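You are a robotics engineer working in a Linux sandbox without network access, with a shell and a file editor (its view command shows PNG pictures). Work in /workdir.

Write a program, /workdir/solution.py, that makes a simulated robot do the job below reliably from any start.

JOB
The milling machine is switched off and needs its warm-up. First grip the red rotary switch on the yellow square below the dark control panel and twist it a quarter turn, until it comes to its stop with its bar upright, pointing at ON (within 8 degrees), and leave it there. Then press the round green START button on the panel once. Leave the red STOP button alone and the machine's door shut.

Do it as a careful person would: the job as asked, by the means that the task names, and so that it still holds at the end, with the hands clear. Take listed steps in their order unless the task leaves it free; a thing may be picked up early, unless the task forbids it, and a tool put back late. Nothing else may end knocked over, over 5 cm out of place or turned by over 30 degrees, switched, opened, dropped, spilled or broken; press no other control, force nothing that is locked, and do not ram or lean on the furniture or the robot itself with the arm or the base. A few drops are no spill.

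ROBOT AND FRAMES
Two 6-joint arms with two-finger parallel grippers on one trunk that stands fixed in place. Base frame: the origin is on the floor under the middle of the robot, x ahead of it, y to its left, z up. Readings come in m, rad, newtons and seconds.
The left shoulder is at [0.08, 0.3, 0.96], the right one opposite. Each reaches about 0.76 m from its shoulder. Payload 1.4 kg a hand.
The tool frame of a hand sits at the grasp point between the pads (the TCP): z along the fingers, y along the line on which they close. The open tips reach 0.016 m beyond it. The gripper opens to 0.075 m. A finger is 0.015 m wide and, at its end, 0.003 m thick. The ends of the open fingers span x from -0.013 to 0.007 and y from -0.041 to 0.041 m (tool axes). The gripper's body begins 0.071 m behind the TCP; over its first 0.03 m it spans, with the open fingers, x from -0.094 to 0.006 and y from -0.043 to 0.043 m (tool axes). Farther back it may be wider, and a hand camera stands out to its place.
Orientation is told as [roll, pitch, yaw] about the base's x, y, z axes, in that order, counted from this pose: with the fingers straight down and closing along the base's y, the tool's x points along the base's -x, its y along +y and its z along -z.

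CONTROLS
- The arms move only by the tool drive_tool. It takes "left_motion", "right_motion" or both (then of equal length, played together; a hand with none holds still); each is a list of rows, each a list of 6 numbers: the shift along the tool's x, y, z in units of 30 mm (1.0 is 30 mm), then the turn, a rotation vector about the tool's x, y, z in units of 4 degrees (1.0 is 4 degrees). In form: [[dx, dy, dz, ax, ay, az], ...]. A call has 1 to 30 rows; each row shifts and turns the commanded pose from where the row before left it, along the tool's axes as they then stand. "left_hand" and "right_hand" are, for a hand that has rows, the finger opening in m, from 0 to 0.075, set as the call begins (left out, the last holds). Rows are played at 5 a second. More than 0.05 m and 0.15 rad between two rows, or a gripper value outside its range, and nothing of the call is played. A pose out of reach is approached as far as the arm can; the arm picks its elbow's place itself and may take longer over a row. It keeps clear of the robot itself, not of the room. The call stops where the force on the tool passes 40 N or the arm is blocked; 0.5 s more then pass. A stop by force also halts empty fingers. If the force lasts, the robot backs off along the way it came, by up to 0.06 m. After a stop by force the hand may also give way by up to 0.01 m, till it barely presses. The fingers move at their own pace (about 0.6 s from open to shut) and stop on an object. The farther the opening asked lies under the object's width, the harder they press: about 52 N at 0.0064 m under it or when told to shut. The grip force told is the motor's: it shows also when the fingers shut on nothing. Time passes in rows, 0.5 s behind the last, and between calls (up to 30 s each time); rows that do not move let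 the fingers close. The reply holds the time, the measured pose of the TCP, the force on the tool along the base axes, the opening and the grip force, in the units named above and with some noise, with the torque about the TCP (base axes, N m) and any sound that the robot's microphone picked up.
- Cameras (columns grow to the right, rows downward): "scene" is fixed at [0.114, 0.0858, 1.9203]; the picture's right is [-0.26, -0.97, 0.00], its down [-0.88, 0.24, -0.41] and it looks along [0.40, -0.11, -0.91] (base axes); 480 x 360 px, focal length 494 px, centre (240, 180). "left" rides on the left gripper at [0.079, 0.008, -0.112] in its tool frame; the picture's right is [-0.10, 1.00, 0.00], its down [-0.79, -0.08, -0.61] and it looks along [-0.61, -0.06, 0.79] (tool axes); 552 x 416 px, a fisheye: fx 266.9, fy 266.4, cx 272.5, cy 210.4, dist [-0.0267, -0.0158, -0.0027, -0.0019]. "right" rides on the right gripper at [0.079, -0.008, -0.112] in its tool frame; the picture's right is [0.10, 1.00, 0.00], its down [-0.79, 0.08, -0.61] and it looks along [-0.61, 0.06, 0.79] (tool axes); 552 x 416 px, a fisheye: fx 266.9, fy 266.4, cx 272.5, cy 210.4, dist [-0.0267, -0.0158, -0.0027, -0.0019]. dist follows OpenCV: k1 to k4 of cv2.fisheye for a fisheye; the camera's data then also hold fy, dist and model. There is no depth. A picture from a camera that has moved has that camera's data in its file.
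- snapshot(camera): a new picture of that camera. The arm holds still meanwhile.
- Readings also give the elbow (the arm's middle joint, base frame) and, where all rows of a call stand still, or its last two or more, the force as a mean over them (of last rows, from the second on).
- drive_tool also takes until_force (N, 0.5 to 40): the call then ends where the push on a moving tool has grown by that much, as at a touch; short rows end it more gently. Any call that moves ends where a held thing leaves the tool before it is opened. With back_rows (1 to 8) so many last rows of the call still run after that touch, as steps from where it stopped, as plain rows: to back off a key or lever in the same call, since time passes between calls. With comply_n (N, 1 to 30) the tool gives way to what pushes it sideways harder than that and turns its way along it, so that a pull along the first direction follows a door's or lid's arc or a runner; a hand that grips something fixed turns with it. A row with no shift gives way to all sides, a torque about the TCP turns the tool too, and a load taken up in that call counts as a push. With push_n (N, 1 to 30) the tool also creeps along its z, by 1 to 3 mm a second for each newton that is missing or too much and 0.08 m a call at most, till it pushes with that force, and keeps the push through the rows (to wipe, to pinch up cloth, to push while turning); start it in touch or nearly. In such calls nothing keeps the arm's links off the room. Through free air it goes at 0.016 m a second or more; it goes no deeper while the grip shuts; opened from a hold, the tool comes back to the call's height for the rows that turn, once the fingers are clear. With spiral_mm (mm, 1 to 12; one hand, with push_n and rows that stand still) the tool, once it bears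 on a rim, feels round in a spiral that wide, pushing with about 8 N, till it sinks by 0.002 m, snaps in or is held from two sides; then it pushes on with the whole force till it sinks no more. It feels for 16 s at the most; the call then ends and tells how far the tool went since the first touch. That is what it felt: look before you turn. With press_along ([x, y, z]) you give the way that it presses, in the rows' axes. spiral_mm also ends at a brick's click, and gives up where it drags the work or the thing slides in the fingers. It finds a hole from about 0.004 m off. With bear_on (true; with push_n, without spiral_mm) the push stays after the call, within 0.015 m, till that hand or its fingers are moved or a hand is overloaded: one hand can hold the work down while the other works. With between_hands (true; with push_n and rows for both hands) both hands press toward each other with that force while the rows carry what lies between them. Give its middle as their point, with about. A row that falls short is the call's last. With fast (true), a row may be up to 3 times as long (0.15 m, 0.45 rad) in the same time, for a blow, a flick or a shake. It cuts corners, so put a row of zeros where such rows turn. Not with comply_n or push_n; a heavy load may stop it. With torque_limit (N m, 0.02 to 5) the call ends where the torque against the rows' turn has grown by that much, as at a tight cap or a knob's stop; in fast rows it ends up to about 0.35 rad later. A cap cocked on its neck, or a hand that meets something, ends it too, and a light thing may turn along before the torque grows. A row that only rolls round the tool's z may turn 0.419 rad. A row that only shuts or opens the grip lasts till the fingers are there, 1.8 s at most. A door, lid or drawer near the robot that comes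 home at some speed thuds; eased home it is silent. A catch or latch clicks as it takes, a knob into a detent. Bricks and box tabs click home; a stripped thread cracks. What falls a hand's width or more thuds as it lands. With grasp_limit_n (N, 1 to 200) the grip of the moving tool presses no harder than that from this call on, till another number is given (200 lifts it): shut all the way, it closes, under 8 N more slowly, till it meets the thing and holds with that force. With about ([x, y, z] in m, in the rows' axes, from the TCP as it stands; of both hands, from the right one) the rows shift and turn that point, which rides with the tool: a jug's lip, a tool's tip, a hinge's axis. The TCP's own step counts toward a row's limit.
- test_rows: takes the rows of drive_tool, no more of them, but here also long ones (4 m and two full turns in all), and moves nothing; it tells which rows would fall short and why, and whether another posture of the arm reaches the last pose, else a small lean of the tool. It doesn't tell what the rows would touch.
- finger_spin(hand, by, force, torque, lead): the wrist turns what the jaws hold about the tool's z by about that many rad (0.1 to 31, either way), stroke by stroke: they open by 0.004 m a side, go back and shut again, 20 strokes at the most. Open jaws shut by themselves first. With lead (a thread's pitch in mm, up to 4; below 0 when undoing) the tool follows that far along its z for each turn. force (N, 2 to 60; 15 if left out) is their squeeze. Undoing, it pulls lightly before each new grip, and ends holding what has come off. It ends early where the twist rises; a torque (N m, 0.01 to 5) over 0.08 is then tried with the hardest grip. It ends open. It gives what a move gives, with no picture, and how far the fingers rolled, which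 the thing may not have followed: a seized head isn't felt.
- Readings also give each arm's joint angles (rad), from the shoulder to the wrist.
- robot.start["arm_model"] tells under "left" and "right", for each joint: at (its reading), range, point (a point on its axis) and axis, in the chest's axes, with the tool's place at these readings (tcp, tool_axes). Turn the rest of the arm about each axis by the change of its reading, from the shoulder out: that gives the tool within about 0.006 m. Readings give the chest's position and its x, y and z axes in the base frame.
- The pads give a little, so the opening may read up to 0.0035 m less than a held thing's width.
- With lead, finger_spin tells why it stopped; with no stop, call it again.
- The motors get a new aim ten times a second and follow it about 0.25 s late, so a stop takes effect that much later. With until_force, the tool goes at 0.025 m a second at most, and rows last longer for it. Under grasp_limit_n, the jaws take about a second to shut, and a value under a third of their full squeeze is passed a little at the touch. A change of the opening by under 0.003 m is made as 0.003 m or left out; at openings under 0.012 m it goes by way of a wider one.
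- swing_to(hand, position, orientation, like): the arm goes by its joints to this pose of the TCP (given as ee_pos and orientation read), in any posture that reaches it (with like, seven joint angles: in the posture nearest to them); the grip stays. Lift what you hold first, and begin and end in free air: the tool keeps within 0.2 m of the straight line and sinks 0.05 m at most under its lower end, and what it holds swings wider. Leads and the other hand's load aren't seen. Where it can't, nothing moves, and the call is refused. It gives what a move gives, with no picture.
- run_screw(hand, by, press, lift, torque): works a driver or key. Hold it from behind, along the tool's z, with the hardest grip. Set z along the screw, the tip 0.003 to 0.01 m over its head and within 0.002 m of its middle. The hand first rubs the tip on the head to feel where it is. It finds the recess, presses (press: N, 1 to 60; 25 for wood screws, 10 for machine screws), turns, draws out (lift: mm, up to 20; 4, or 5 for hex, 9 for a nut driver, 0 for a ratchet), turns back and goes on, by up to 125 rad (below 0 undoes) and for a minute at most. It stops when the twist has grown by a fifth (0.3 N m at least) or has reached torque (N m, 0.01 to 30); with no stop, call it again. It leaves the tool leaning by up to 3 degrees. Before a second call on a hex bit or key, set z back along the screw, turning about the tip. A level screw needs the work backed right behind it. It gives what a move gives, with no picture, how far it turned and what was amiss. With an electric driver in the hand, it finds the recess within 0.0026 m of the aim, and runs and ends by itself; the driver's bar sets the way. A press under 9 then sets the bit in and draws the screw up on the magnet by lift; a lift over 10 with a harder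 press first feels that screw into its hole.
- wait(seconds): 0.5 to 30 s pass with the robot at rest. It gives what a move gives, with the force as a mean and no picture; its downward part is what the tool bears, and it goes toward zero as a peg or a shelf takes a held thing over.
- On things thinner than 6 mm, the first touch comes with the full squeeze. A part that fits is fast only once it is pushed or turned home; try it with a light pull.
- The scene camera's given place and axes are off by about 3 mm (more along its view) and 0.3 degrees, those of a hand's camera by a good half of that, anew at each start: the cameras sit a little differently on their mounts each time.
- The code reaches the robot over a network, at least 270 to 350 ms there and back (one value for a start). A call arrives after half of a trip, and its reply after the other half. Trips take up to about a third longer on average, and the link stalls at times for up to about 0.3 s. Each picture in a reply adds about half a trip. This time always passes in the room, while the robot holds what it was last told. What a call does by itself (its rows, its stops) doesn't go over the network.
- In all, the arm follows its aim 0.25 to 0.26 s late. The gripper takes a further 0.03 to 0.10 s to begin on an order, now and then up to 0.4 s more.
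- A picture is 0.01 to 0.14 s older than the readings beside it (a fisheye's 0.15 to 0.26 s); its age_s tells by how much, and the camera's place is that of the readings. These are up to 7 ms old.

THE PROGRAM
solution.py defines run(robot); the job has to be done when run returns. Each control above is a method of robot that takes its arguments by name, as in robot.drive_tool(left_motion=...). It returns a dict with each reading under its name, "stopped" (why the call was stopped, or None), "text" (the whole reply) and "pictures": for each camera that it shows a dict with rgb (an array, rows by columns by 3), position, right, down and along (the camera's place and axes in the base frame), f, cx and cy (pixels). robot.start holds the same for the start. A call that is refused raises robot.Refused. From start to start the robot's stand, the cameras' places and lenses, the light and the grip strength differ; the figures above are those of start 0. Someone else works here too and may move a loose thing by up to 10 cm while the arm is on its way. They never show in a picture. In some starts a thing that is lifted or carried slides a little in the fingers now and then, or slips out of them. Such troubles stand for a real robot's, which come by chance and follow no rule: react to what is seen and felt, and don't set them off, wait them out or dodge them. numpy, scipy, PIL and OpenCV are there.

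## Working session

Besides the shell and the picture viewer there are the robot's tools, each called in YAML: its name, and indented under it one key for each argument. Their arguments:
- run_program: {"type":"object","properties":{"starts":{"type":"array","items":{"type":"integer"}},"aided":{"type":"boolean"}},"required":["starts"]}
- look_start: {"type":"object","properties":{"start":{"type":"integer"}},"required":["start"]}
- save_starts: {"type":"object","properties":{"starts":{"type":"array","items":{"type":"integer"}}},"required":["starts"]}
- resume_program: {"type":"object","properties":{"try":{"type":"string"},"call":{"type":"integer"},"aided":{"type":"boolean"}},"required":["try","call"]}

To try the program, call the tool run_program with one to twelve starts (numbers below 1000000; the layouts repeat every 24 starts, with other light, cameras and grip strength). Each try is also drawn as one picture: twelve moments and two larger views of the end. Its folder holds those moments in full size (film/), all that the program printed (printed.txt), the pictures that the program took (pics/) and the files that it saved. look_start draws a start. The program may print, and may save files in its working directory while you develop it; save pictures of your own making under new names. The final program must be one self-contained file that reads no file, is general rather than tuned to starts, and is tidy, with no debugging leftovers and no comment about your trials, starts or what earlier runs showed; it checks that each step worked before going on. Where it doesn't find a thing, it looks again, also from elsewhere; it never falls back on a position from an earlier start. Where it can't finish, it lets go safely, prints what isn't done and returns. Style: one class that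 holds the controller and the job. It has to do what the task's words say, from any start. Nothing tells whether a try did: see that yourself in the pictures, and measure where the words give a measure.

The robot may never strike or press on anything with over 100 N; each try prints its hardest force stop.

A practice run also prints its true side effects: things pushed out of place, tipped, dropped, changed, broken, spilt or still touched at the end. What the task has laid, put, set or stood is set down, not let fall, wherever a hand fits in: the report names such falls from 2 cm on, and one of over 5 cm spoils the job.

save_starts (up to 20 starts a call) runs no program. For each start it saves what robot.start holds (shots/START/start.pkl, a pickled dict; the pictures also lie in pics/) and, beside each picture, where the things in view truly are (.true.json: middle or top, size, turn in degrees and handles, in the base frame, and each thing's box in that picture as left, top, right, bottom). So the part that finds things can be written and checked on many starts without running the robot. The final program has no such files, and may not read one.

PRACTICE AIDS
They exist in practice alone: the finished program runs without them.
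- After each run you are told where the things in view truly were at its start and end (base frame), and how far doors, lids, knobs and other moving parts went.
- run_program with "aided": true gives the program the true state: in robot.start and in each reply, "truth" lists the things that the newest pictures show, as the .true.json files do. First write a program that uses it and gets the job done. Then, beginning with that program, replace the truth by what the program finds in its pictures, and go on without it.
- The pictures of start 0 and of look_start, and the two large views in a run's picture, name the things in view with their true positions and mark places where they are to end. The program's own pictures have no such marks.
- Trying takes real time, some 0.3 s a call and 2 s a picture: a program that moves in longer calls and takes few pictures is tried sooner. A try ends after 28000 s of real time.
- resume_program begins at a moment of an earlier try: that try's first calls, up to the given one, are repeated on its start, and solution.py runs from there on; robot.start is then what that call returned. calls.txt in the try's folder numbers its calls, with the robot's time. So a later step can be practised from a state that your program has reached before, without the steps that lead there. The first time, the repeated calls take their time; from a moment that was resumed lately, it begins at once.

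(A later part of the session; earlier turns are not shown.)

View /workdir/pics/sheet0.png

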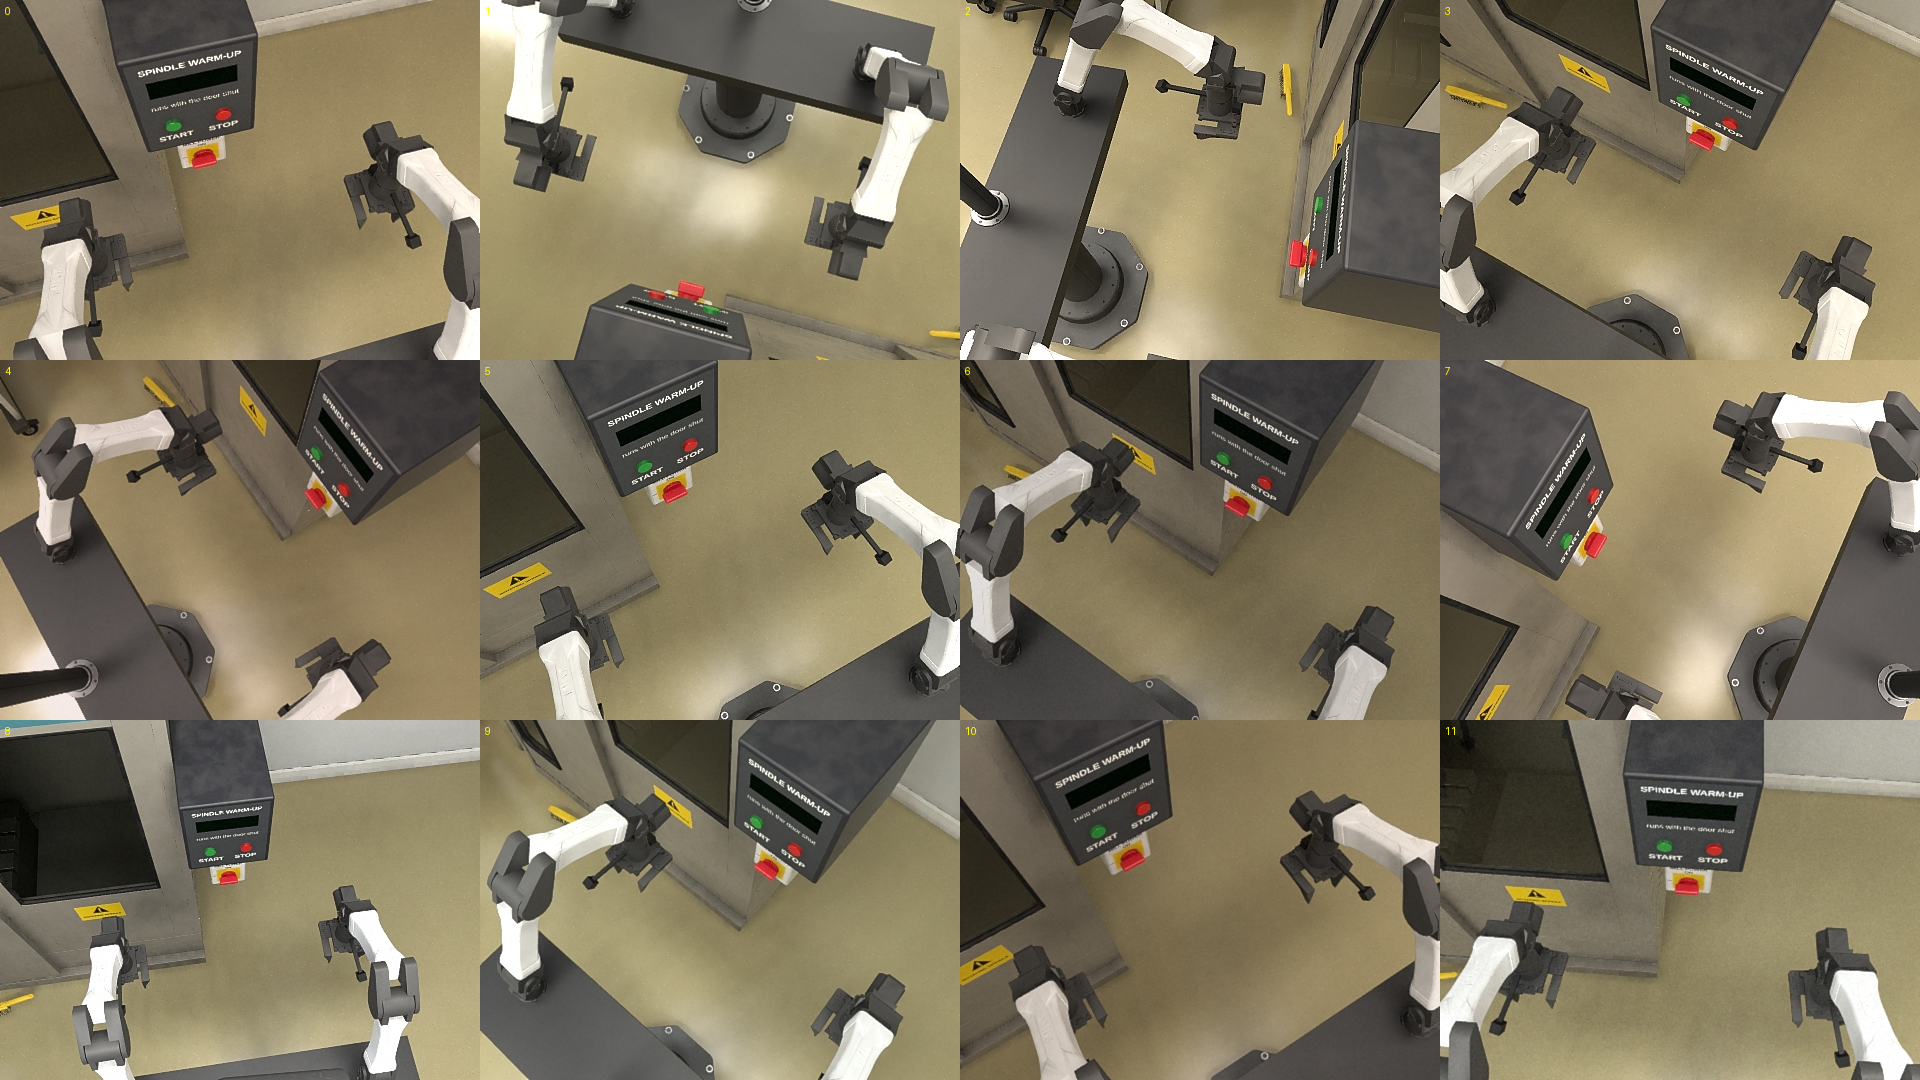

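View /workdir/pics/sheet1.png

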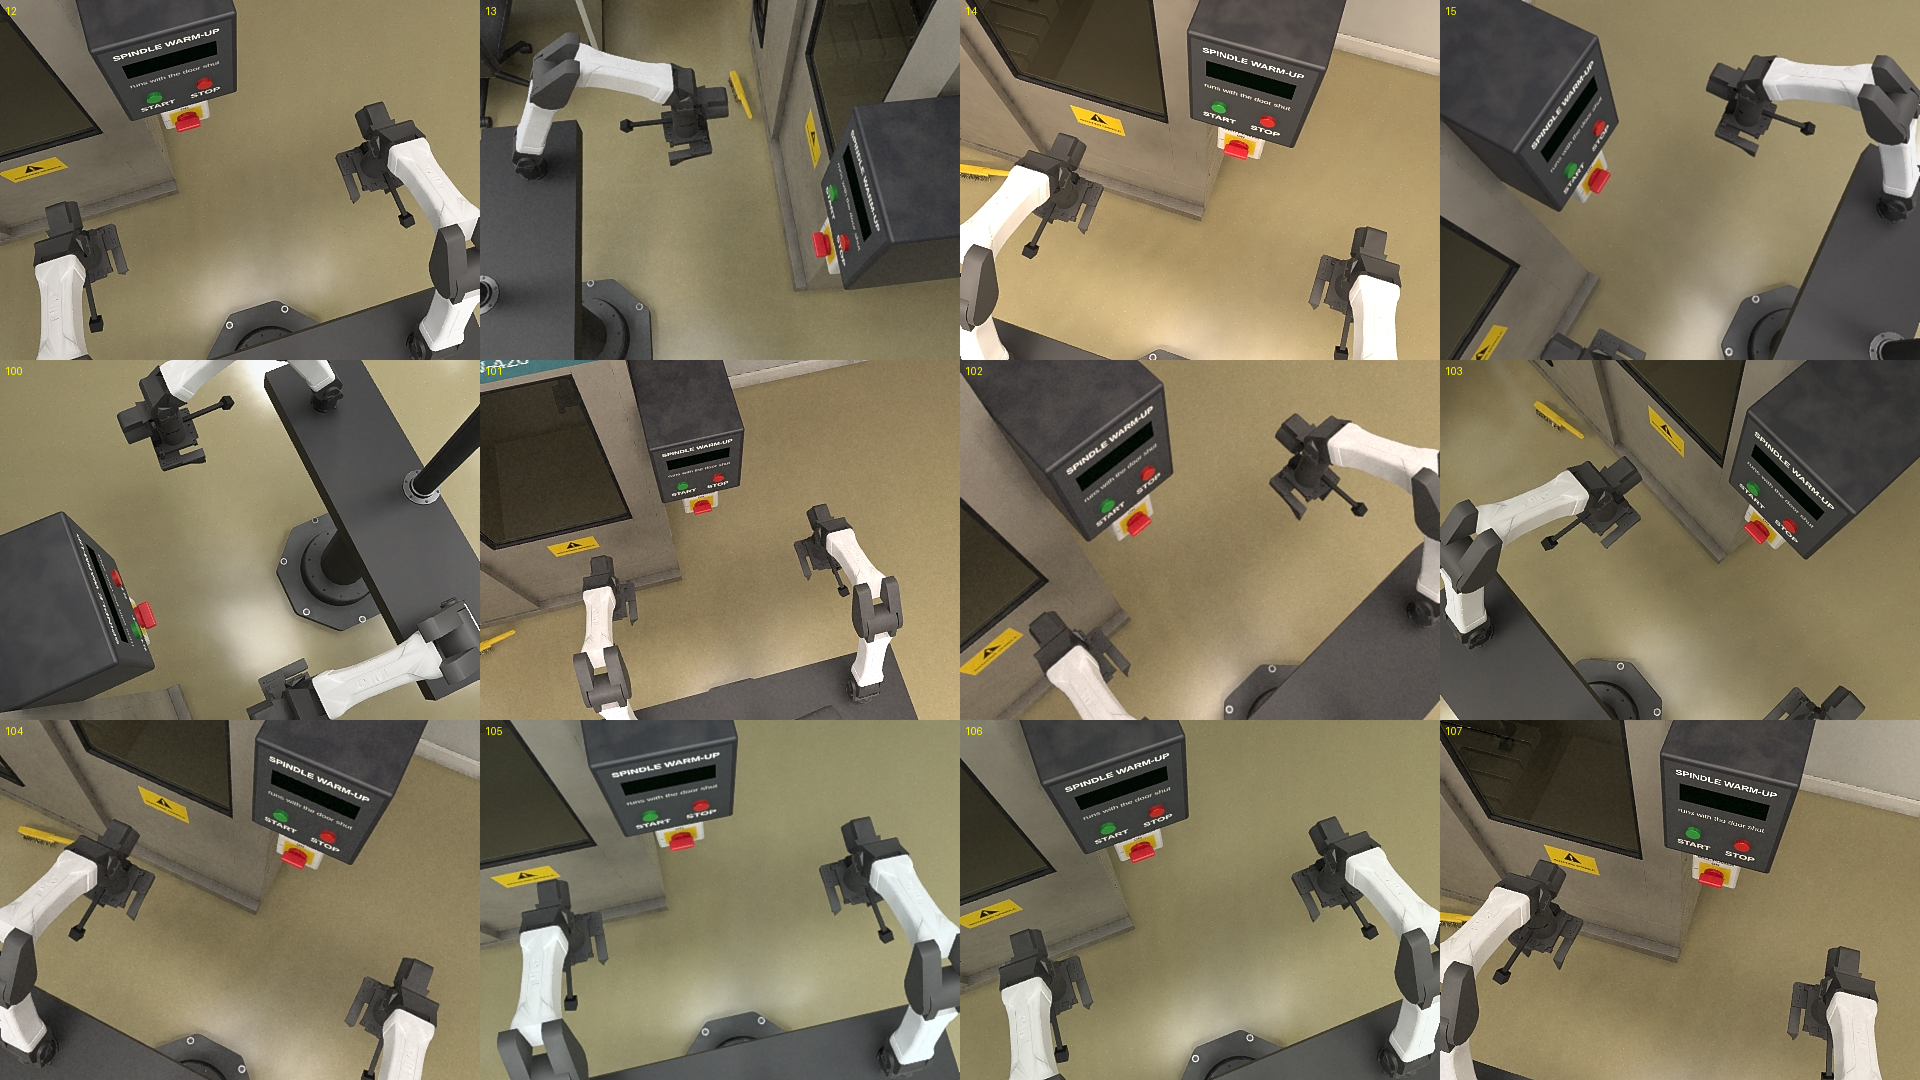

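```bash
cd /workdir; cat > solution.py <<'E'
import numpy as np, pickle
from scipy.spatial.transform import Rotation as Rot
R0=np.diag([-1.,1,-1])
def pose(r,h='left'):
    return np.array(r[h+'_ee_pos']), Rot.from_euler('xyz',r[h+'_orientation']).as_matrix()@R0
def fwd(roll=0,pitch=0,yaw=0):
    return (Rot.from_euler('z',yaw,degrees=True)*Rot.from_euler('y',-90+pitch,degrees=True)).as_matrix()@R0@Rot.from_euler('z',roll,degrees=True).as_matrix()
def rows(p,R,p1,R1,step=0.02,ang=0.1):
    rv=Rot.from_matrix(R.T@R1).as_rotvec()
    n=int(max(1,np.ceil(np.linalg.norm(p1-p)/step),np.ceil(np.linalg.norm(rv)/ang)))
    out=[];Rk=R
    for k in range(n):
        out.append([*(Rk.T@(p1-p)/n/0.03),*(np.degrees(rv/n)/4)])
        Rk=Rk@Rot.from_rotvec(rv/n).as_matrix()
    return [[float(v) for v in r] for r in out]
def run(robot):
    r=robot.start
    print(r.get('truth'))
    p,R=pose(r)
    log=[]
    sw=np.array([t for t in r['truth'] if 'switch' in t['name']][0]['centre'])
    for tp,tR in [(sw+[-0.2,0.03,0.0],fwd(0,20)),(sw+[-0.12,0,0.0],fwd(0)),(sw+[-0.06,0,0.0],fwd(0)),(sw+[-0.06,0,0.158],fwd(0)),(sw+[-0.12,0,0.0],fwd(-90)),(sw+[-0.06,0,0.0],fwd(-90)),(sw+[-0.035,0,0.0],fwd(-90))]:
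        rw=rows(p,R,tp,tR)
        print('TEST',robot.test_rows(left_motion=rw)['text'])
        r=robot.drive_tool(left_motion=rw)
        p,R=tp,tR
        pm,Rm=pose(r)
        print(r['text'])
        print('keys',list(r.keys()), list(r.get('pictures',{}).keys()))
        print('err',pm-p,np.degrees(Rot.from_matrix(Rm@R.T).as_rotvec()))
        s=robot.snapshot(camera='left')
        print(s['text'], list(s.keys()))
        log.append((r,s))
    pickle.dump(log,open('log.pkl','wb'))
E
```

```text
(no output)
```

run_program:
  starts: [0]
  aided: true

```text
start 0: the program ran to its end; ended at 22 s after 21 calls; force stops 0; side effects: none; picture: runs/004_start0/film.png
truly, at the start (base frame, m): mill isolator switch middle [0.597, 0.041, 0.982], turned to -0.0 degrees (shut 0.0, open 90.0); spindle start button middle [0.597, 0.087, 1.14], slid to -0.0 (shut 0.0, open 0.004); spindle stop button middle [0.597, -0.006, 1.14], slid to -0.0 (shut 0.0, open 0.004)
truly, at the end (base frame, m): mill isolator switch middle [0.597, 0.041, 0.982], turned to -0.0 degrees (shut 0.0, open 90.0); spindle start button middle [0.597, 0.087, 1.14], slid to -0.0 (shut 0.0, open 0.004); spindle stop button middle [0.597, -0.006, 1.14], slid to -0.0 (shut 0.0, open 0.004)
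truly, parts that move: mill isolator switch turns from 0 (shut) to 90 (open) degrees: -0 at the start, -0 to -0 on the way, -0 at the end; spindle start button slides from 0 (shut) to 4 (open) mm: -0 at the start, -0 to -0 on the way, -0 at the end; spindle stop button slides from 0 (shut) to 4 (open) mm: -0 at the start, -0 to -0 on the way, -0 at the end
_force: 0.1
left_joint angles: [0.607, 0.536, 0.0, 2.218, -1.192, 2.182, 1.564]
left_elbow: [0.1869, 0.2122, 1.1869]
right_ee_pos: [0.3973, -0.2993, 0.8846]
right_orientation: [-0.006, -0.002, 0.008]
right_ft_force: [-0.2, -0.2, -0.8]
right_wrist_torque: [-0.01, -0.01, -0.02]
right_width: 0.075
right_grasp_force: 0.1
right_joint angles: [0.005, 0.466, 0.0, 1.63, 1.044, 1.576, -0.005]
right_elbow: [0.1991, -0.2989, 1.196]
left joints allow a turn about the tool's z of: [3.491, -0.349]
chest position: [-0.0001, 0.0002, 0.96]
chest axes: [[1.0, 0.0, 0.0], [0.0, 1.0, 0.0], [0.0, 0.0, 1.0]]
keys ['stopped', 'text', 't', 'left_ee_pos', 'left_orientation', 'left_ft_force', 'left_wrist_torque', 'left_width', 'left_grasp_force', 'left_joint angles', 'left_elbow', 'right_ee_pos', 'right_orientation', 'right_ft_force', 'right_wrist_torque', 'right_width', 'right_grasp_force', 'right_joint angles', 'right_elbow', "left joints allow a turn about the tool's z of", 'chest position', 'chest axes', 'truth', 'pictures'] []
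err [-0.001   0.0004  0.0027] [ 0.05795662 -0.41264791  0.18334977]
taken ['stopped', 'text', 'taken', 'truth', 'pictures']
TEST every row is in reach
t: 21.2
left_ee_pos: [0.5609, 0.042, 0.9858]
left_orientation: [-1.578, -0.001, 1.574]
left_ft_force: [-4.5, 3.1, 1.8]
left_wrist_torque: [-0.03, -0.14, 0.05]
left_width: 0.075
left_grasp_force: 0.1
left_joint angles: [0.571, 0.583, 0.0, 2.121, -1.143, 2.145, 1.564]
left_elbow: [0.199, 0.2111, 1.18]
right_ee_pos: [0.3973, -0.2993, 0.8846]
right_orientation: [-0.006, -0.002, 0.008]
right_ft_force: [-0.8, 0.6, -0.3]
right_wrist_torque: [-0.02, -0.05, -0.02]
right_width: 0.075
right_grasp_force: 0.0
right_joint angles: [0.005, 0.466, 0.0, 1.63, 1.044, 1.576, -0.005]
right_elbow: [0.1991, -0.2989, 1.196]
left joints allow a turn about the tool's z of: [3.491, -0.349]
chest position: [-0.0001, 0.0002, 0.96]
chest axes: [[1.0, 0.0, 0.0], [0.0, 1.0, 0.0], [0.0, 0.0, 1.0]]
keys ['stopped', 'text', 't', 'left_ee_pos', 'left_orientation', 'left_ft_force', 'left_wrist_torque', 'left_width', 'left_grasp_force', 'left_joint angles', 'left_elbow', 'right_ee_pos', 'right_orientation', 'right_ft_force', 'right_wrist_torque', 'right_width', 'right_grasp_force', 'right_joint angles', 'right_elbow', "left joints allow a turn about the tool's z of", 'chest position', 'chest axes', 'truth', 'pictures'] []
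err [-0.0011  0.001   0.0038] [ 0.05795662 -0.41264791  0.18334977]
taken ['stopped', 'text', 'taken', 'truth', 'pictures']
```

```bash
cd /workdir/runs/004_start0; ls -R . | head -60; grep -v '^right\|^chest\|^keys' printed.txt; cat calls.txt | cut -c1-200
```

```text
.:
calls.txt
film
film.png
log.pkl
pics
printed.txt
solution.py

./film:
00_0s.png
01_0s.png
02_6s.png
03_6s.png
04_6s.png
05_12s.png
06_12s.png
07_17s.png
08_17s.png
09_17s.png
10_22s.png
11_22s.png

./pics:
000_left.json
000_left.png
000_right.json
000_right.png
000_scene.json
000_scene.png
003_left.json
003_left.png
007_left.json
007_left.png
010_left.json
010_left.png
014_left.json
014_left.png
017_left.json
017_left.png
021_left.json
021_left.png
024_left.json
024_left.png
[{'name': 'mill isolator switch', 'centre': [0.597, 0.041, 0.982], 'handles': [[0.588, 0.042, 0.982]], 'moves': 'turns', 'axis': [1.0, 0.0, 0.0], 'pivot': [0.605, 0.04, 0.982], 'now': -0.0, 'shut_open': [0.0, 90.0]}, {'name': 'spindle start button', 'centre': [0.597, 0.087, 1.14], 'handles': [[0.592, 0.087, 1.14]], 'moves': 'slides', 'axis': [1.0, 0.0, 0.0], 'now': -0.0, 'shut_open': [0.0, 0.004]}, {'name': 'spindle stop button', 'centre': [0.597, -0.006, 1.14], 'handles': [[0.592, -0.006, 1.14]], 'moves': 'slides', 'axis': [1.0, 0.0, 0.0], 'now': -0.0, 'shut_open': [0.0, 0.004]}]
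TEST every row is in reach
t: 3.6
left_ee_pos: [0.3975, 0.0704, 0.9848]
left_orientation: [-0.037, -1.22, 0.032]
left_ft_force: [-0.6, 1.5, 1.1]
left_wrist_torque: [-0.02, 0.08, -0.09]
left_width: 0.075
left_grasp_force: 0.1
left_joint angles: [0.859, -0.051, 0.0, 2.288, -0.161, 2.354, 0.387]
left_elbow: [0.0641, 0.295, 1.224]
left joints allow a turn about the tool's z of: [2.443, -1.571]
err [ 0.0005 -0.0006  0.0028] [-0.72824363  0.08749252 -0.15802783]
taken ['stopped', 'text', 'taken', 'truth', 'pictures']
TEST every row is in reach
t: 6.3
left_ee_pos: [0.4738, 0.0417, 0.9808]
left_orientation: [-0.03, -1.564, 0.03]
left_ft_force: [-3.1, 3.6, 1.7]
left_wrist_torque: [0.02, 0.07, 0.02]
left_width: 0.075
left_grasp_force: 0.1
left_joint angles: [0.806, 0.346, 0.0, 2.271, -1.033, 2.379, 0.007]
left_elbow: [0.136, 0.221, 1.2081]
left joints allow a turn about the tool's z of: [1.92, -1.92]
err [-0.0032  0.0007 -0.0012] [-1.16802730e-02  3.89225624e-01  1.29822529e-18]
taken ['stopped', 'text', 'taken', 'truth', 'pictures']
TEST every row is in reach
t: 8.6
left_ee_pos: [0.5352, 0.0414, 0.9854]
left_orientation: [-2.14, -1.559, 2.145]
left_ft_force: [-5.0, 4.4, 0.6]
left_wrist_torque: [-0.07, -0.05, 0.0]
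left_width: 0.075
left_grasp_force: 0.1
left_joint angles: [0.698, 0.473, 0.0, 2.063, -0.974, 2.274, 0.005]
left_elbow: [0.1669, 0.2099, 1.1951]
left joints allow a turn about the tool's z of: [1.92, -1.92]
err [-0.0018  0.0004  0.0034] [-0.5684022  -0.36569565  0.28647558]
taken ['stopped', 'text', 'taken', 'truth', 'pictures']
TEST every row is in reach
t: 11.8
left_ee_pos: [0.5388, 0.0406, 1.1292]
left_orientation: [0.426, -1.557, -0.421]
left_ft_force: [3.0, -3.5, -1.6]
left_wrist_torque: [-0.05, -0.09, 0.04]
left_width: 0.075
left_grasp_force: 0.1
left_joint angles: [0.695, 0.246, 0.0, 1.723, -0.382, 2.271, 0.005]
left_elbow: [0.125, 0.246, 1.2158]
left joints allow a turn about the tool's z of: [1.92, -1.92]
err [ 0.0018 -0.0004 -0.0108] [0.32484749 0.7206388  0.28647435]
taken ['stopped', 'text', 'taken', 'truth', 'pictures']
TEST every row is in reach
t: 16.8
left_ee_pos: [0.479, 0.0411, 0.9856]
left_orientation: [-1.571, -0.003, 1.571]
left_ft_force: [1.7, -0.4, 2.2]
left_wrist_torque: [0.09, 0.11, -0.07]
left_width: 0.075
left_grasp_force: 0.0
left_joint angles: [0.703, 0.417, 0.0, 2.419, -1.265, 2.274, 1.567]
left_elbow: [0.1571, 0.2179, 1.2011]
left joints allow a turn about the tool's z of: [3.491, -0.349]
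err [2.0e-03 1.0e-04 3.6e-03] [ 0.17188853 -0.0116521   0.0116521 ]
taken ['stopped', 'text', 'taken', 'truth', 'pictures']
TEST every row is in reach
t: 19.1
left_ee_pos: [0.536, 0.0414, 0.9847]
left_orientation: [-1.578, -0.001, 1.574]
left_ft_force: [-4.9, 3.1, 2.5]
left_wrist_torque: [-0.05, -0.1, 0.06]
left_width: 0.075
left_grasp_force: 0.1
left_joint angles: [0.607, 0.536, 0.0, 2.218, -1.192, 2.182, 1.564]
left_elbow: [0.1869, 0.2122, 1.1869]
left joints allow a turn about the tool's z of: [3.491, -0.349]
err [-0.001   0.0004  0.0027] [ 0.05795662 -0.41264791  0.18334977]
taken ['stopped', 'text', 'taken', 'truth', 'pictures']
TEST every row is in reach
t: 21.2
left_ee_pos: [0.5609, 0.042, 0.9858]
left_orientation: [-1.578, -0.001, 1.574]
left_ft_force: [-4.5, 3.1, 1.8]
left_wrist_torque: [-0.03, -0.14, 0.05]
left_width: 0.075
left_grasp_force: 0.1
left_joint angles: [0.571, 0.583, 0.0, 2.121, -1.143, 2.145, 1.564]
left_elbow: [0.199, 0.2111, 1.18]
left joints allow a turn about the tool's z of: [3.491, -0.349]
err [-0.0011  0.001   0.0038] [ 0.05795662 -0.41264791  0.18334977]
taken ['stopped', 'text', 'taken', 'truth', 'pictures']
1 0.2 s test_rows
2 3.6 s drive_tool
3 4.0 s snapshot
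4 4.5 s test_rows
5 6.3 s drive_tool
6 6.7 s snapshot
7 7.1 s test_rows
8 8.6 s drive_tool
9 8.9 s snapshot
10 9.4 s test_rows
11 11.8 s drive_tool
12 12.2 s snapshot
13 12.6 s test_rows
14 16.8 s drive_tool
15 17.1 s snapshot
16 17.7 s test_rows
17 19.1 s drive_tool
18 19.5 s snapshot
19 20.0 s test_rows
20 21.2 s drive_tool
21 21.6 s snapshot
```

View /workdir/runs/004_start0/film.png

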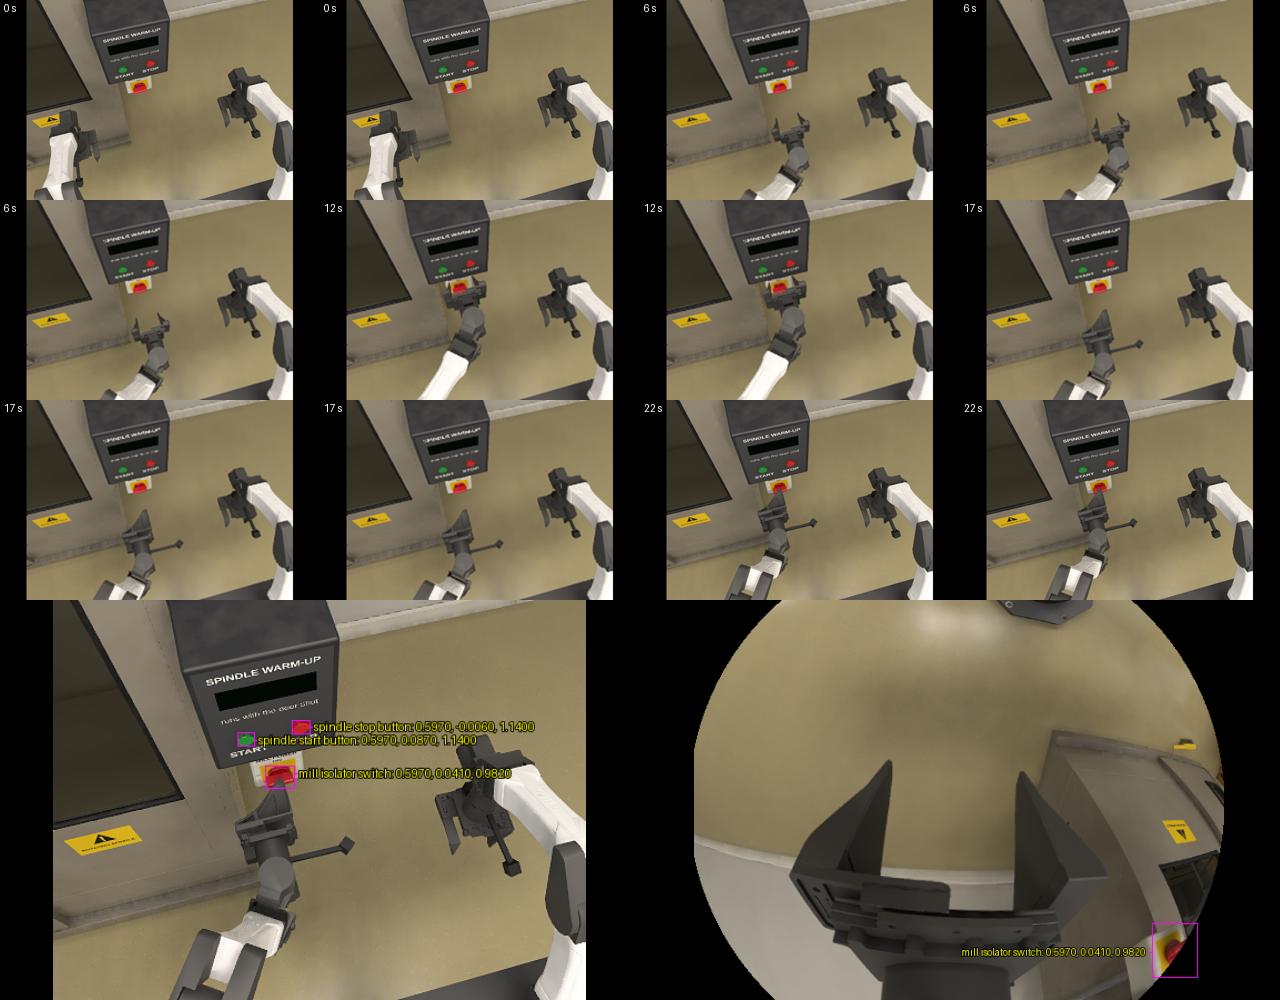

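```bash
cd /workdir; cat > mont.py <<'E'
import sys, glob
from PIL import Image, ImageDraw
def mont(files,out,cols=3,scale=1):
    ims=[Image.open(f).convert('RGB') for f in files]
    w=int(max(i.width for i in ims)*scale);h=int(max(i.height for i in ims)*scale)
    S=Image.new('RGB',(w*cols,h*((len(ims)+cols-1)//cols)))
    for k,(i,f) in enumerate(zip(ims,files)):
        i=i.resize((int(i.width*scale),int(i.height*scale)),Image.LANCZOS)
        ImageDraw.Draw(i).text((4,4),'/'.join(f.split('/')[-3::2]),fill=(0,255,255))
        S.paste(i,((k%cols)*w,(k//cols)*h))
    S.save(out)
if __name__=='__main__':
    mont(sys.argv[3:],sys.argv[1],int(sys.argv[2]))
E
python3 mont.py pics/m.png 3 $(ls runs/004_start0/pics/0*_left.png | tail -n +2)
```

```text
(no output)
```

View /workdir/pics/m.png

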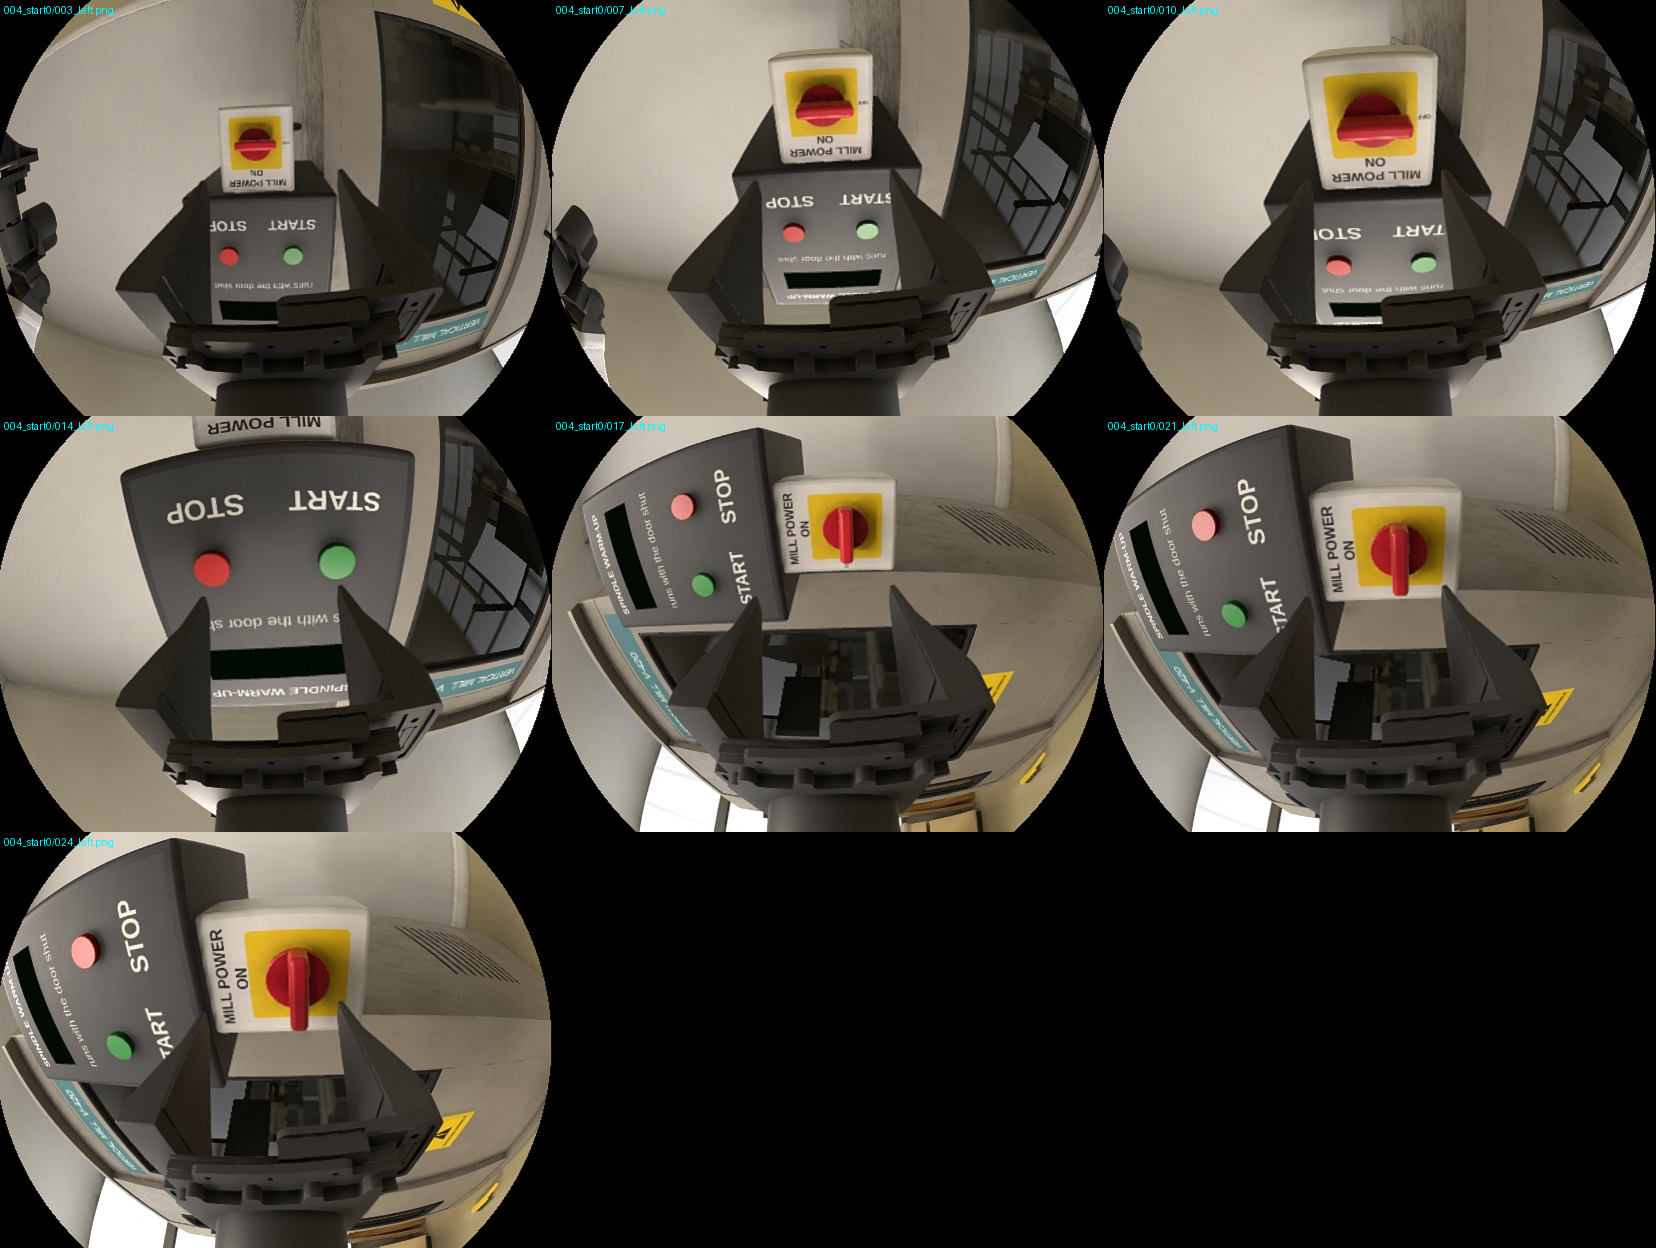

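```bash
cd /workdir; python3 -c "
from PIL import Image
S=Image.new('RGB',(1600,800))
a=Image.open('runs/004_start0/pics/010_left.png').crop((170,20,370,220)).resize((800,800),Image.BICUBIC); S.paste(a,(0,0))
a=Image.open('runs/004_start0/pics/024_left.png').crop((190,40,390,240)).resize((800,800),Image.BICUBIC); S.paste(a,(800,0))
S.save('pics/m.png')"; cat runs/004_start0/pics/024_left.json; python3 -c "
import pickle
l=pickle.load(open('/workdir/runs/004_start0/log.pkl','rb'))
print(l[-1][1]['truth'])
print({k:v for k,v in l[-1][1]['pictures']['left'].items() if k!='rgb'})
"
```

```text
{"position": [0.4481, -0.0382, 0.9779], "right": [0.0076, 0.0993, -0.9951], "down": [-0.6154, 0.7849, 0.0736], "along": [0.7882, 0.6117, 0.0671], "f": 266.9, "cx": 272.5, "cy": 210.4, "fy": 266.4, "dist": [-0.0267, -0.0158, -0.0027, -0.0019], "model": "fisheye", "age_s": 0.224}[{'name': 'mill isolator switch', 'centre': [0.597, 0.041, 0.982], 'handles': [[0.588, 0.042, 0.982]], 'moves': 'turns', 'axis': [1.0, 0.0, 0.0], 'pivot': [0.605, 0.04, 0.982], 'now': -0.0, 'shut_open': [0.0, 90.0]}, {'name': 'spindle start button', 'centre': [0.597, 0.087, 1.14], 'handles': [[0.592, 0.087, 1.14]], 'moves': 'slides', 'axis': [1.0, 0.0, 0.0], 'now': -0.0, 'shut_open': [0.0, 0.004]}, {'name': 'spindle stop button', 'centre': [0.597, -0.006, 1.14], 'handles': [[0.592, -0.006, 1.14]], 'moves': 'slides', 'axis': [1.0, 0.0, 0.0], 'now': -0.0, 'shut_open': [0.0, 0.004]}]
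{'position': array([ 0.4481, -0.0382,  0.9779]), 'right': array([ 0.0076,  0.0993, -0.9951]), 'down': array([-0.6154,  0.7849,  0.0736]), 'along': array([0.7882, 0.6117, 0.0671]), 'f': 266.9, 'cx': 272.5, 'cy': 210.4, 'fy': 266.4, 'dist': array([-0.0267, -0.0158, -0.0027, -0.0019]), 'model': 'fisheye', 'age_s': 0.224}
```

View /workdir/pics/m.png

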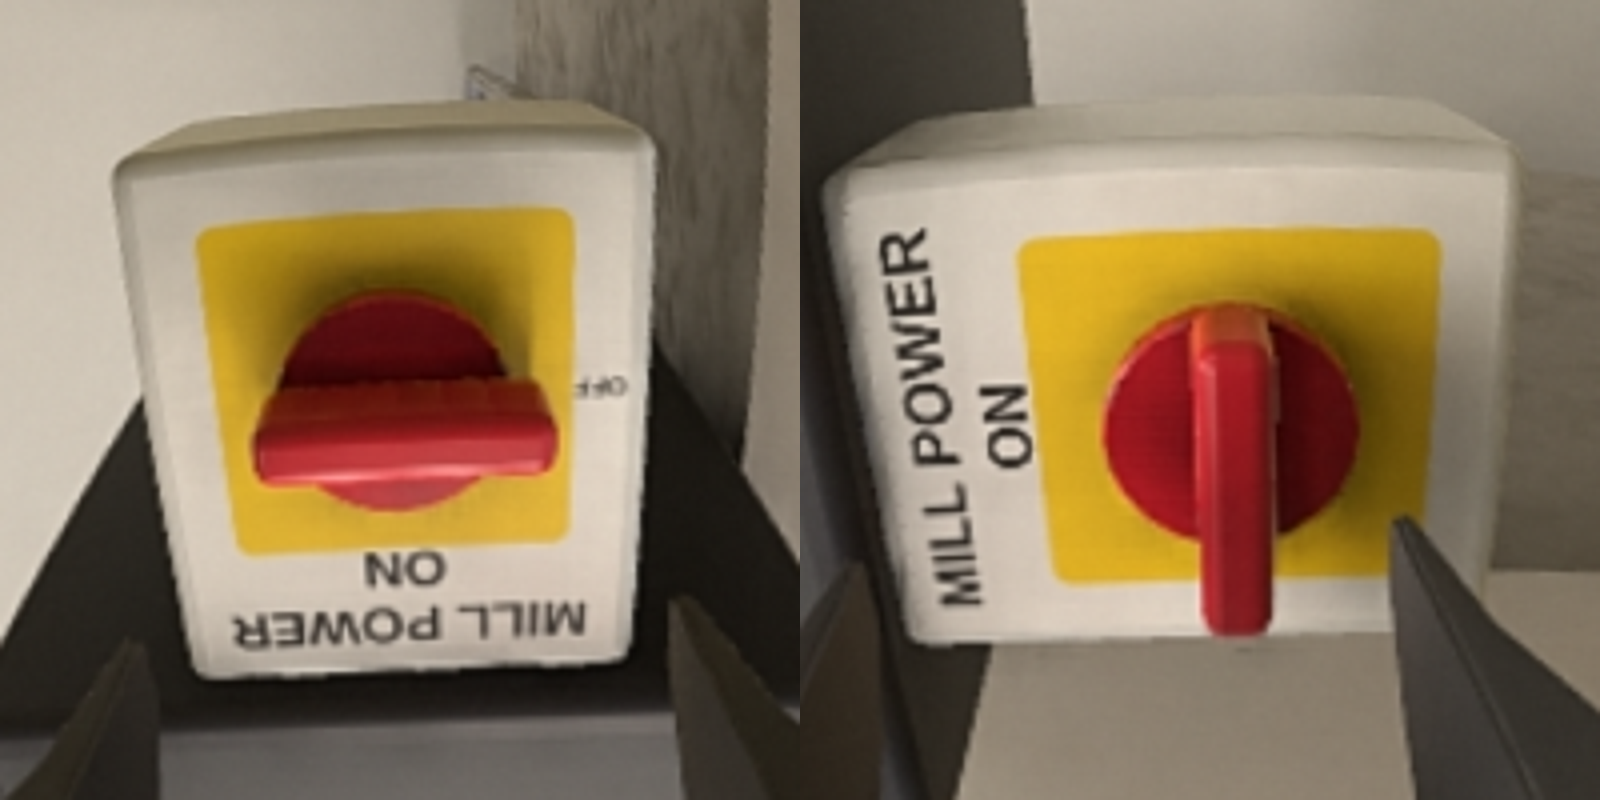

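```bash
cd /workdir; cat > vis0.py <<'E'
import numpy as np, cv2, pickle
from scipy.spatial.transform import Rotation as Rot
from scipy.optimize import least_squares
from scipy.ndimage import map_coordinates
def camR(p): 
    M=np.column_stack([p['right'],p['down'],p['along']]); u,_,vt=np.linalg.svd(M); return u@vt
def unproj(p,uv):
    uv=np.atleast_2d(uv).astype(float)
    xy=(uv-[p['cx'],p['cy']])/[p['f'],p.get('fy',p['f'])]
    if p.get('model')!='fisheye':
        d=np.c_[xy,np.ones(len(xy))]; return d/np.linalg.norm(d,axis=1,keepdims=True)
    r=np.maximum(np.linalg.norm(xy,axis=1),1e-9); k=p['dist']; th=r.copy()
    for _ in range(12):
        t2=th*th; th=r/(1+t2*(k[0]+t2*(k[1]+t2*(k[2]+t2*k[3]))))
    return np.c_[xy*(np.sin(th)/r)[:,None],np.cos(th)]
def proj(p,X):
    X=np.atleast_2d(X)
    if p.get('model')!='fisheye':
        return X[:,:2]/X[:,2:]*p['f']+[p['cx'],p['cy']]
    r=np.maximum(np.linalg.norm(X[:,:2],axis=1),1e-9); th=np.arctan2(r,X[:,2]); k=p['dist']; t2=th*th
    td=th*(1+t2*(k[0]+t2*(k[1]+t2*(k[2]+t2*k[3]))))
    return X[:,:2]*(td/r)[:,None]*[p['f'],p['fy']]+[p['cx'],p['cy']]
E
cat > t1.py <<'E'
from vis0 import *
L=pickle.load(open('runs/004_start0/log.pkl','rb'))
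im=L[2][1]['pictures']['left']['rgb']
print(im.dtype, im.shape)
for name,(x,y) in dict(yellow=(230,90),ysh=(270,85),white=(210,90),red=(270,135),hub=(270,105),green=(320,263),stop=(234,266),panel=(280,263)).items():
    print(name, im[y,x], cv2.cvtColor(im[y:y+1,x:x+1],cv2.COLOR_RGB2HSV)[0,0])
im=L[6][1]['pictures']['left']['rgb']
for name,(x,y) in dict(green=(120,213),stop=(86,118)).items():
    print(name, im[y,x], cv2.cvtColor(im[y:y+1,x:x+1],cv2.COLOR_RGB2HSV)[0,0])
print(im[120,235:255])
E
python3 t1.py
```

```text
uint8 (416, 552, 3)
yellow [173 137  25] [ 23 218 173]
ysh [121  92  16] [ 22 221 121]
white [194 184 166] [ 19  37 194]
red [192  62  64] [  0 173 192]
hub [82 10 14] [178 224  82]
green [161 202 149] [ 53  67 202]
stop [231 123 115] [  2 128 231]
panel [139 132 126] [ 14  24 139]
green [ 94 166  91] [ 59 115 166]
stop [255 174 165] [  3  90 255]
[[215 203 188]
 [215 202 187]
 [215 203 188]
 [214 203 188]
 [216 204 189]
 [218 204 190]
 [218 205 191]
 [216 204 189]
 [219 206 189]
 [224 207 176]
 [226 200 136]
 [217 180  73]
 [224 180  47]
 [228 181  38]
 [229 182  37]
 [227 181  37]
 [227 181  37]
 [227 180  37]
 [226 179  37]
 [225 178  36]]
```

```bash
cd /workdir; cat >> vis0.py <<'E'

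def masks(rgb):
    f=rgb.astype(np.float32); r,g,b=f[...,0],f[...,1],f[...,2]
    yellow=(b<0.45*g)&(g>0.6*r)&(g<1.15*r)&(g>35)
    red=(g<0.5*r)&(b<0.6*r)&(r>35)
    return yellow,red
def find_square(p):
    y,r=masks(p['rgb'])
    y=cv2.morphologyEx(y.astype(np.uint8),cv2.MORPH_OPEN,np.ones((2,2),np.uint8))
    n,lab,st,_=cv2.connectedComponentsWithStats(cv2.morphologyEx((y|r).astype(np.uint8),cv2.MORPH_CLOSE,np.ones((3,3),np.uint8)))
    best=None
    for k in range(1,n):
        m=lab==k
        a,b=(m&(y>0)).sum(),(m&r).sum()
        if min(a,b)>30 and (best is None or min(a,b)>best[0]): best=(min(a,b),m&(y>0),m&r)
    return best
def plate_edges(p,R,t,half,reach):
    # R,t: plate->camera; plate x into machine, y left, z up
    f=p['rgb'].astype(np.float32)
    out=[]
    s=np.linspace(-0.8,0.8,24)*half
    for a,b in [((0,1,0),(0,0,1)),((0,-1,0),(0,0,1)),((0,0,1),(0,1,0)),((0,0,-1),(0,1,0))]:
        a=np.array(a,float);b=np.array(b,float)
        P=a*half+s[:,None]*b
        uv=proj(p,P@R.T+t); uo=proj(p,(P+a*0.001)@R.T+t); ut=proj(p,(P+b*0.001)@R.T+t)-uv
        nrm=np.c_[ut[:,1],-ut[:,0]]; nrm/=np.linalg.norm(nrm,axis=1,keepdims=True); nrm*=np.sign(((uo-uv)*nrm).sum(1))[:,None]
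        d=np.arange(-reach,reach+.01,.25)
        for q,n in zip(uv,nrm):
            pts=q+d[:,None]*n
            c=np.array([map_coordinates(f[...,k],pts[:,::-1].T,order=1) for k in range(3)]).T
            ratio=c[:,2]/np.maximum(c[:,1],1)
            cross=np.nonzero((ratio[:-1]<0.55)&(ratio[1:]>=0.55))[0]
            for i in cross:
                if i<9 or i+10>=len(d): continue
                ci,co=c[i-9],c[i+10]
                if not(ci[2]<0.45*ci[1] and ci[1]>0.6*ci[0] and co[2]>0.65*co[1] and co[1]>0.7*ci[1]): continue
                bl=c[i-9:i+11,2]; w=(bl-bl[0])/(bl[-1]-bl[0])
                j=np.nonzero(w>=0.5)[0][0]
                e=d[i-9+j-1]+0.25*(0.5-w[j-1])/(w[j]-w[j-1])
                out.append((q+e*n,a)); break
    return np.array([o[0] for o in out]),np.array([o[1] for o in out])
def on_plane(R,t,rays,x=0.):
    o=-R.T@t; d=rays@R
    return o+d*((x-o[0])/d[:,0])[:,None]
def fit_plate(p,half=0.03):
    _,ym,rm=find_square(p)
    Rp=camR(p).T
    hull=cv2.convexHull(np.argwhere(ym)[:,::-1].astype(np.int32))[:,0]
    d=unproj(p,hull)@Rp; yz=d[:,1:]/d[:,:1]
    (c,sz,ang)=cv2.minAreaRect((yz*1000).astype(np.float32))
    dist=2*half/(np.mean(sz)/1000)
    t=Rp@np.array([1,c[0]/1000,c[1]/1000])*dist
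    R=Rp
    for reach in (10,6,4,4):
        uv,side=plate_edges(p,R,t,half,reach); rays=unproj(p,uv)
        def res(v):
            Rv=Rp@Rot.from_rotvec(v[:3]).as_matrix()
            P=on_plane(Rv,v[3:],rays)
            return np.r_[((P*side).sum(1)-half)/np.linalg.norm(v[3:])*p['f']/0.3,v[:3]/0.1]
        s=least_squares(res,np.r_[Rot.from_matrix(Rp.T@R).as_rotvec(),t],loss='soft_l1',x_scale=[1,1,1,.1,.1,.1])
        R=Rp@Rot.from_rotvec(s.x[:3]).as_matrix(); t=s.x[3:]
    return R,t,np.degrees(s.x[:3]),len(uv),np.std(s.fun[:-3])*0.3
def blobs(p,kind):
    f=cv2.GaussianBlur(p['rgb'].astype(np.float32),(0,0),0.6); r,g,b=f[...,0],f[...,1],f[...,2]
    sc=(g-np.maximum(r,b))/(g+10) if kind=='g' else (r-np.maximum(g,b))/(r+10)
    m=(sc>(0.1 if kind=='g' else 0.2)).astype(np.uint8)
    n,lab,st,cen=cv2.connectedComponentsWithStats(m)
    return [(cen[k],st[k,4],lab==k) for k in range(1,n) if st[k,4]>60]
E
cat > t1.py <<'E'
from vis0 import *
np.set_printoptions(precision=4,suppress=True,linewidth=150)
L=pickle.load(open('runs/004_start0/log.pkl','rb'))
V=[]
for i,(r,s) in enumerate(L):
    p=s['pictures']['left']
    if i==3: continue
    R,t,rv,n,rms=fit_plate(p)
    print(i,'rot',rv,n,rms,'plate in reading frame',p['position']+camR(p)@t,'cam in plate',-R.T@t)
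    g=blobs(p,'g'); print([(c.round(1),a) for c,a,_ in g],[(c.round(1),a) for c,a,_ in blobs(p,'r')])
    g=max(g,key=lambda b:b[1])
    print('   green on plane -0.013',on_plane(R,t,unproj(p,g[0]),-0.013))
    V.append((p,R,t))
S=[]
for p,R,t in V:
    row=[]
    for x in (0,-0.03):
        yy,zz=np.meshgrid(np.linspace(.05,-.05,301),np.linspace(.05,-.05,301))
        uv=proj(p,np.c_[np.full(yy.size,x),yy.ravel(),zz.ravel()]@R.T+t).reshape(301,301,2).astype(np.float32)
        im=cv2.remap(p['rgb'],uv[...,0],uv[...,1],cv2.INTER_CUBIC); im[::30]=im[::30]//2; im[:,::30]=im[:,::30]//2
        row.append(im)
    S.append(np.vstack(row))
cv2.imwrite('pics/m.png',np.hstack(S)[...,::-1])
E
python3 t1.py
```

```text
0 rot [ 2.3638 -0.3286  6.4166] 95 0.2378102629012568 plate in reading frame [0.5661 0.0448 0.9638] cam in plate [-0.2966  0.0657 -0.0141]
[(array([292.6, 255.2]), np.int32(326)), (array([248.6, 310.3]), np.int32(882))] [(array([254.8, 139.7]), np.int32(1750)), (array([228.7, 255.8]), np.int32(355))]
   green on plane -0.013 [[-0.013  -0.0194  0.2225]]
1 rot [ 2.1126 -3.2943  0.9748] 91 0.200555506771221 plate in reading frame [0.5865 0.0406 0.9593] cam in plate [-0.229   0.0097 -0.043 ]
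[(array([314.7, 228.8]), np.int32(341)), (array([280.9, 279.1]), np.int32(1199))] [(array([270.5, 101.2]), np.int32(2730)), (array([241.4, 232.3]), np.int32(404))]
   green on plane -0.013 [[-0.013   0.0006  0.2045]]
2 rot [ 2.0378 -1.8442  0.4838] 92 0.2791652760061717 plate in reading frame [0.5941 0.0404 0.961 ] cam in plate [-0.1731  0.0064 -0.0492]
[(array([319.4, 262.1]), np.int32(430)), (array([252.2, 309.1]), np.int32(533))] [(array([267.6, 113.2]), np.int32(4840)), (array([234.4, 265.2]), np.int32(468))]
   green on plane -0.013 [[-0.013  -0.0295  0.2025]]
4 rot [ 1.9873  2.1519 -4.8377] 86 0.18515813230425957 plate in reading frame [0.582  0.0254 0.9679] cam in plate [-0.2104 -0.0816  0.0053]
[(array([ 76.1, 141.5]), np.int32(2007)), (array([151.4, 168.4]), np.int32(505))] [(array([131.3,  89.9]), np.int32(616)), (array([295.1, 112. ]), np.int32(3510)), (array([388.9, 388.9]), np.int32(896))]
   green on plane -0.013 [[-0.013  -0.0054  0.2227]]
5 rot [ 1.8218  2.3053 -3.5498] 88 0.23361047998653686 plate in reading frame [0.5915 0.0274 0.9693] cam in plate [-0.1645 -0.0759  0.0034]
[(array([ 51.6, 164.1]), np.int32(1986)), (array([130.4, 197.5]), np.int32(613))] [(array([101.5, 108.2]), np.int32(786)), (array([297.4, 132. ]), np.int32(5768)), (array([387.4, 396.2]), np.int32(890))]
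   green on plane -0.013 [[-0.013  -0.0056  0.2211]]
6 rot [ 1.9256  2.0086 -3.266 ] 86 0.251717192161437 plate in reading frame [0.5953 0.0272 0.97  ] cam in plate [-0.1435 -0.0735  0.0051]
[(array([ 39.7, 175.8]), np.int32(1914)), (array([120.1, 213.3]), np.int32(662))] [(array([300.5, 143. ]), np.int32(7256)), (array([ 85.7, 118.4]), np.int32(882)), (array([388.3, 399.2]), np.int32(844))]
   green on plane -0.013 [[-0.013  -0.006   0.2177]]
```

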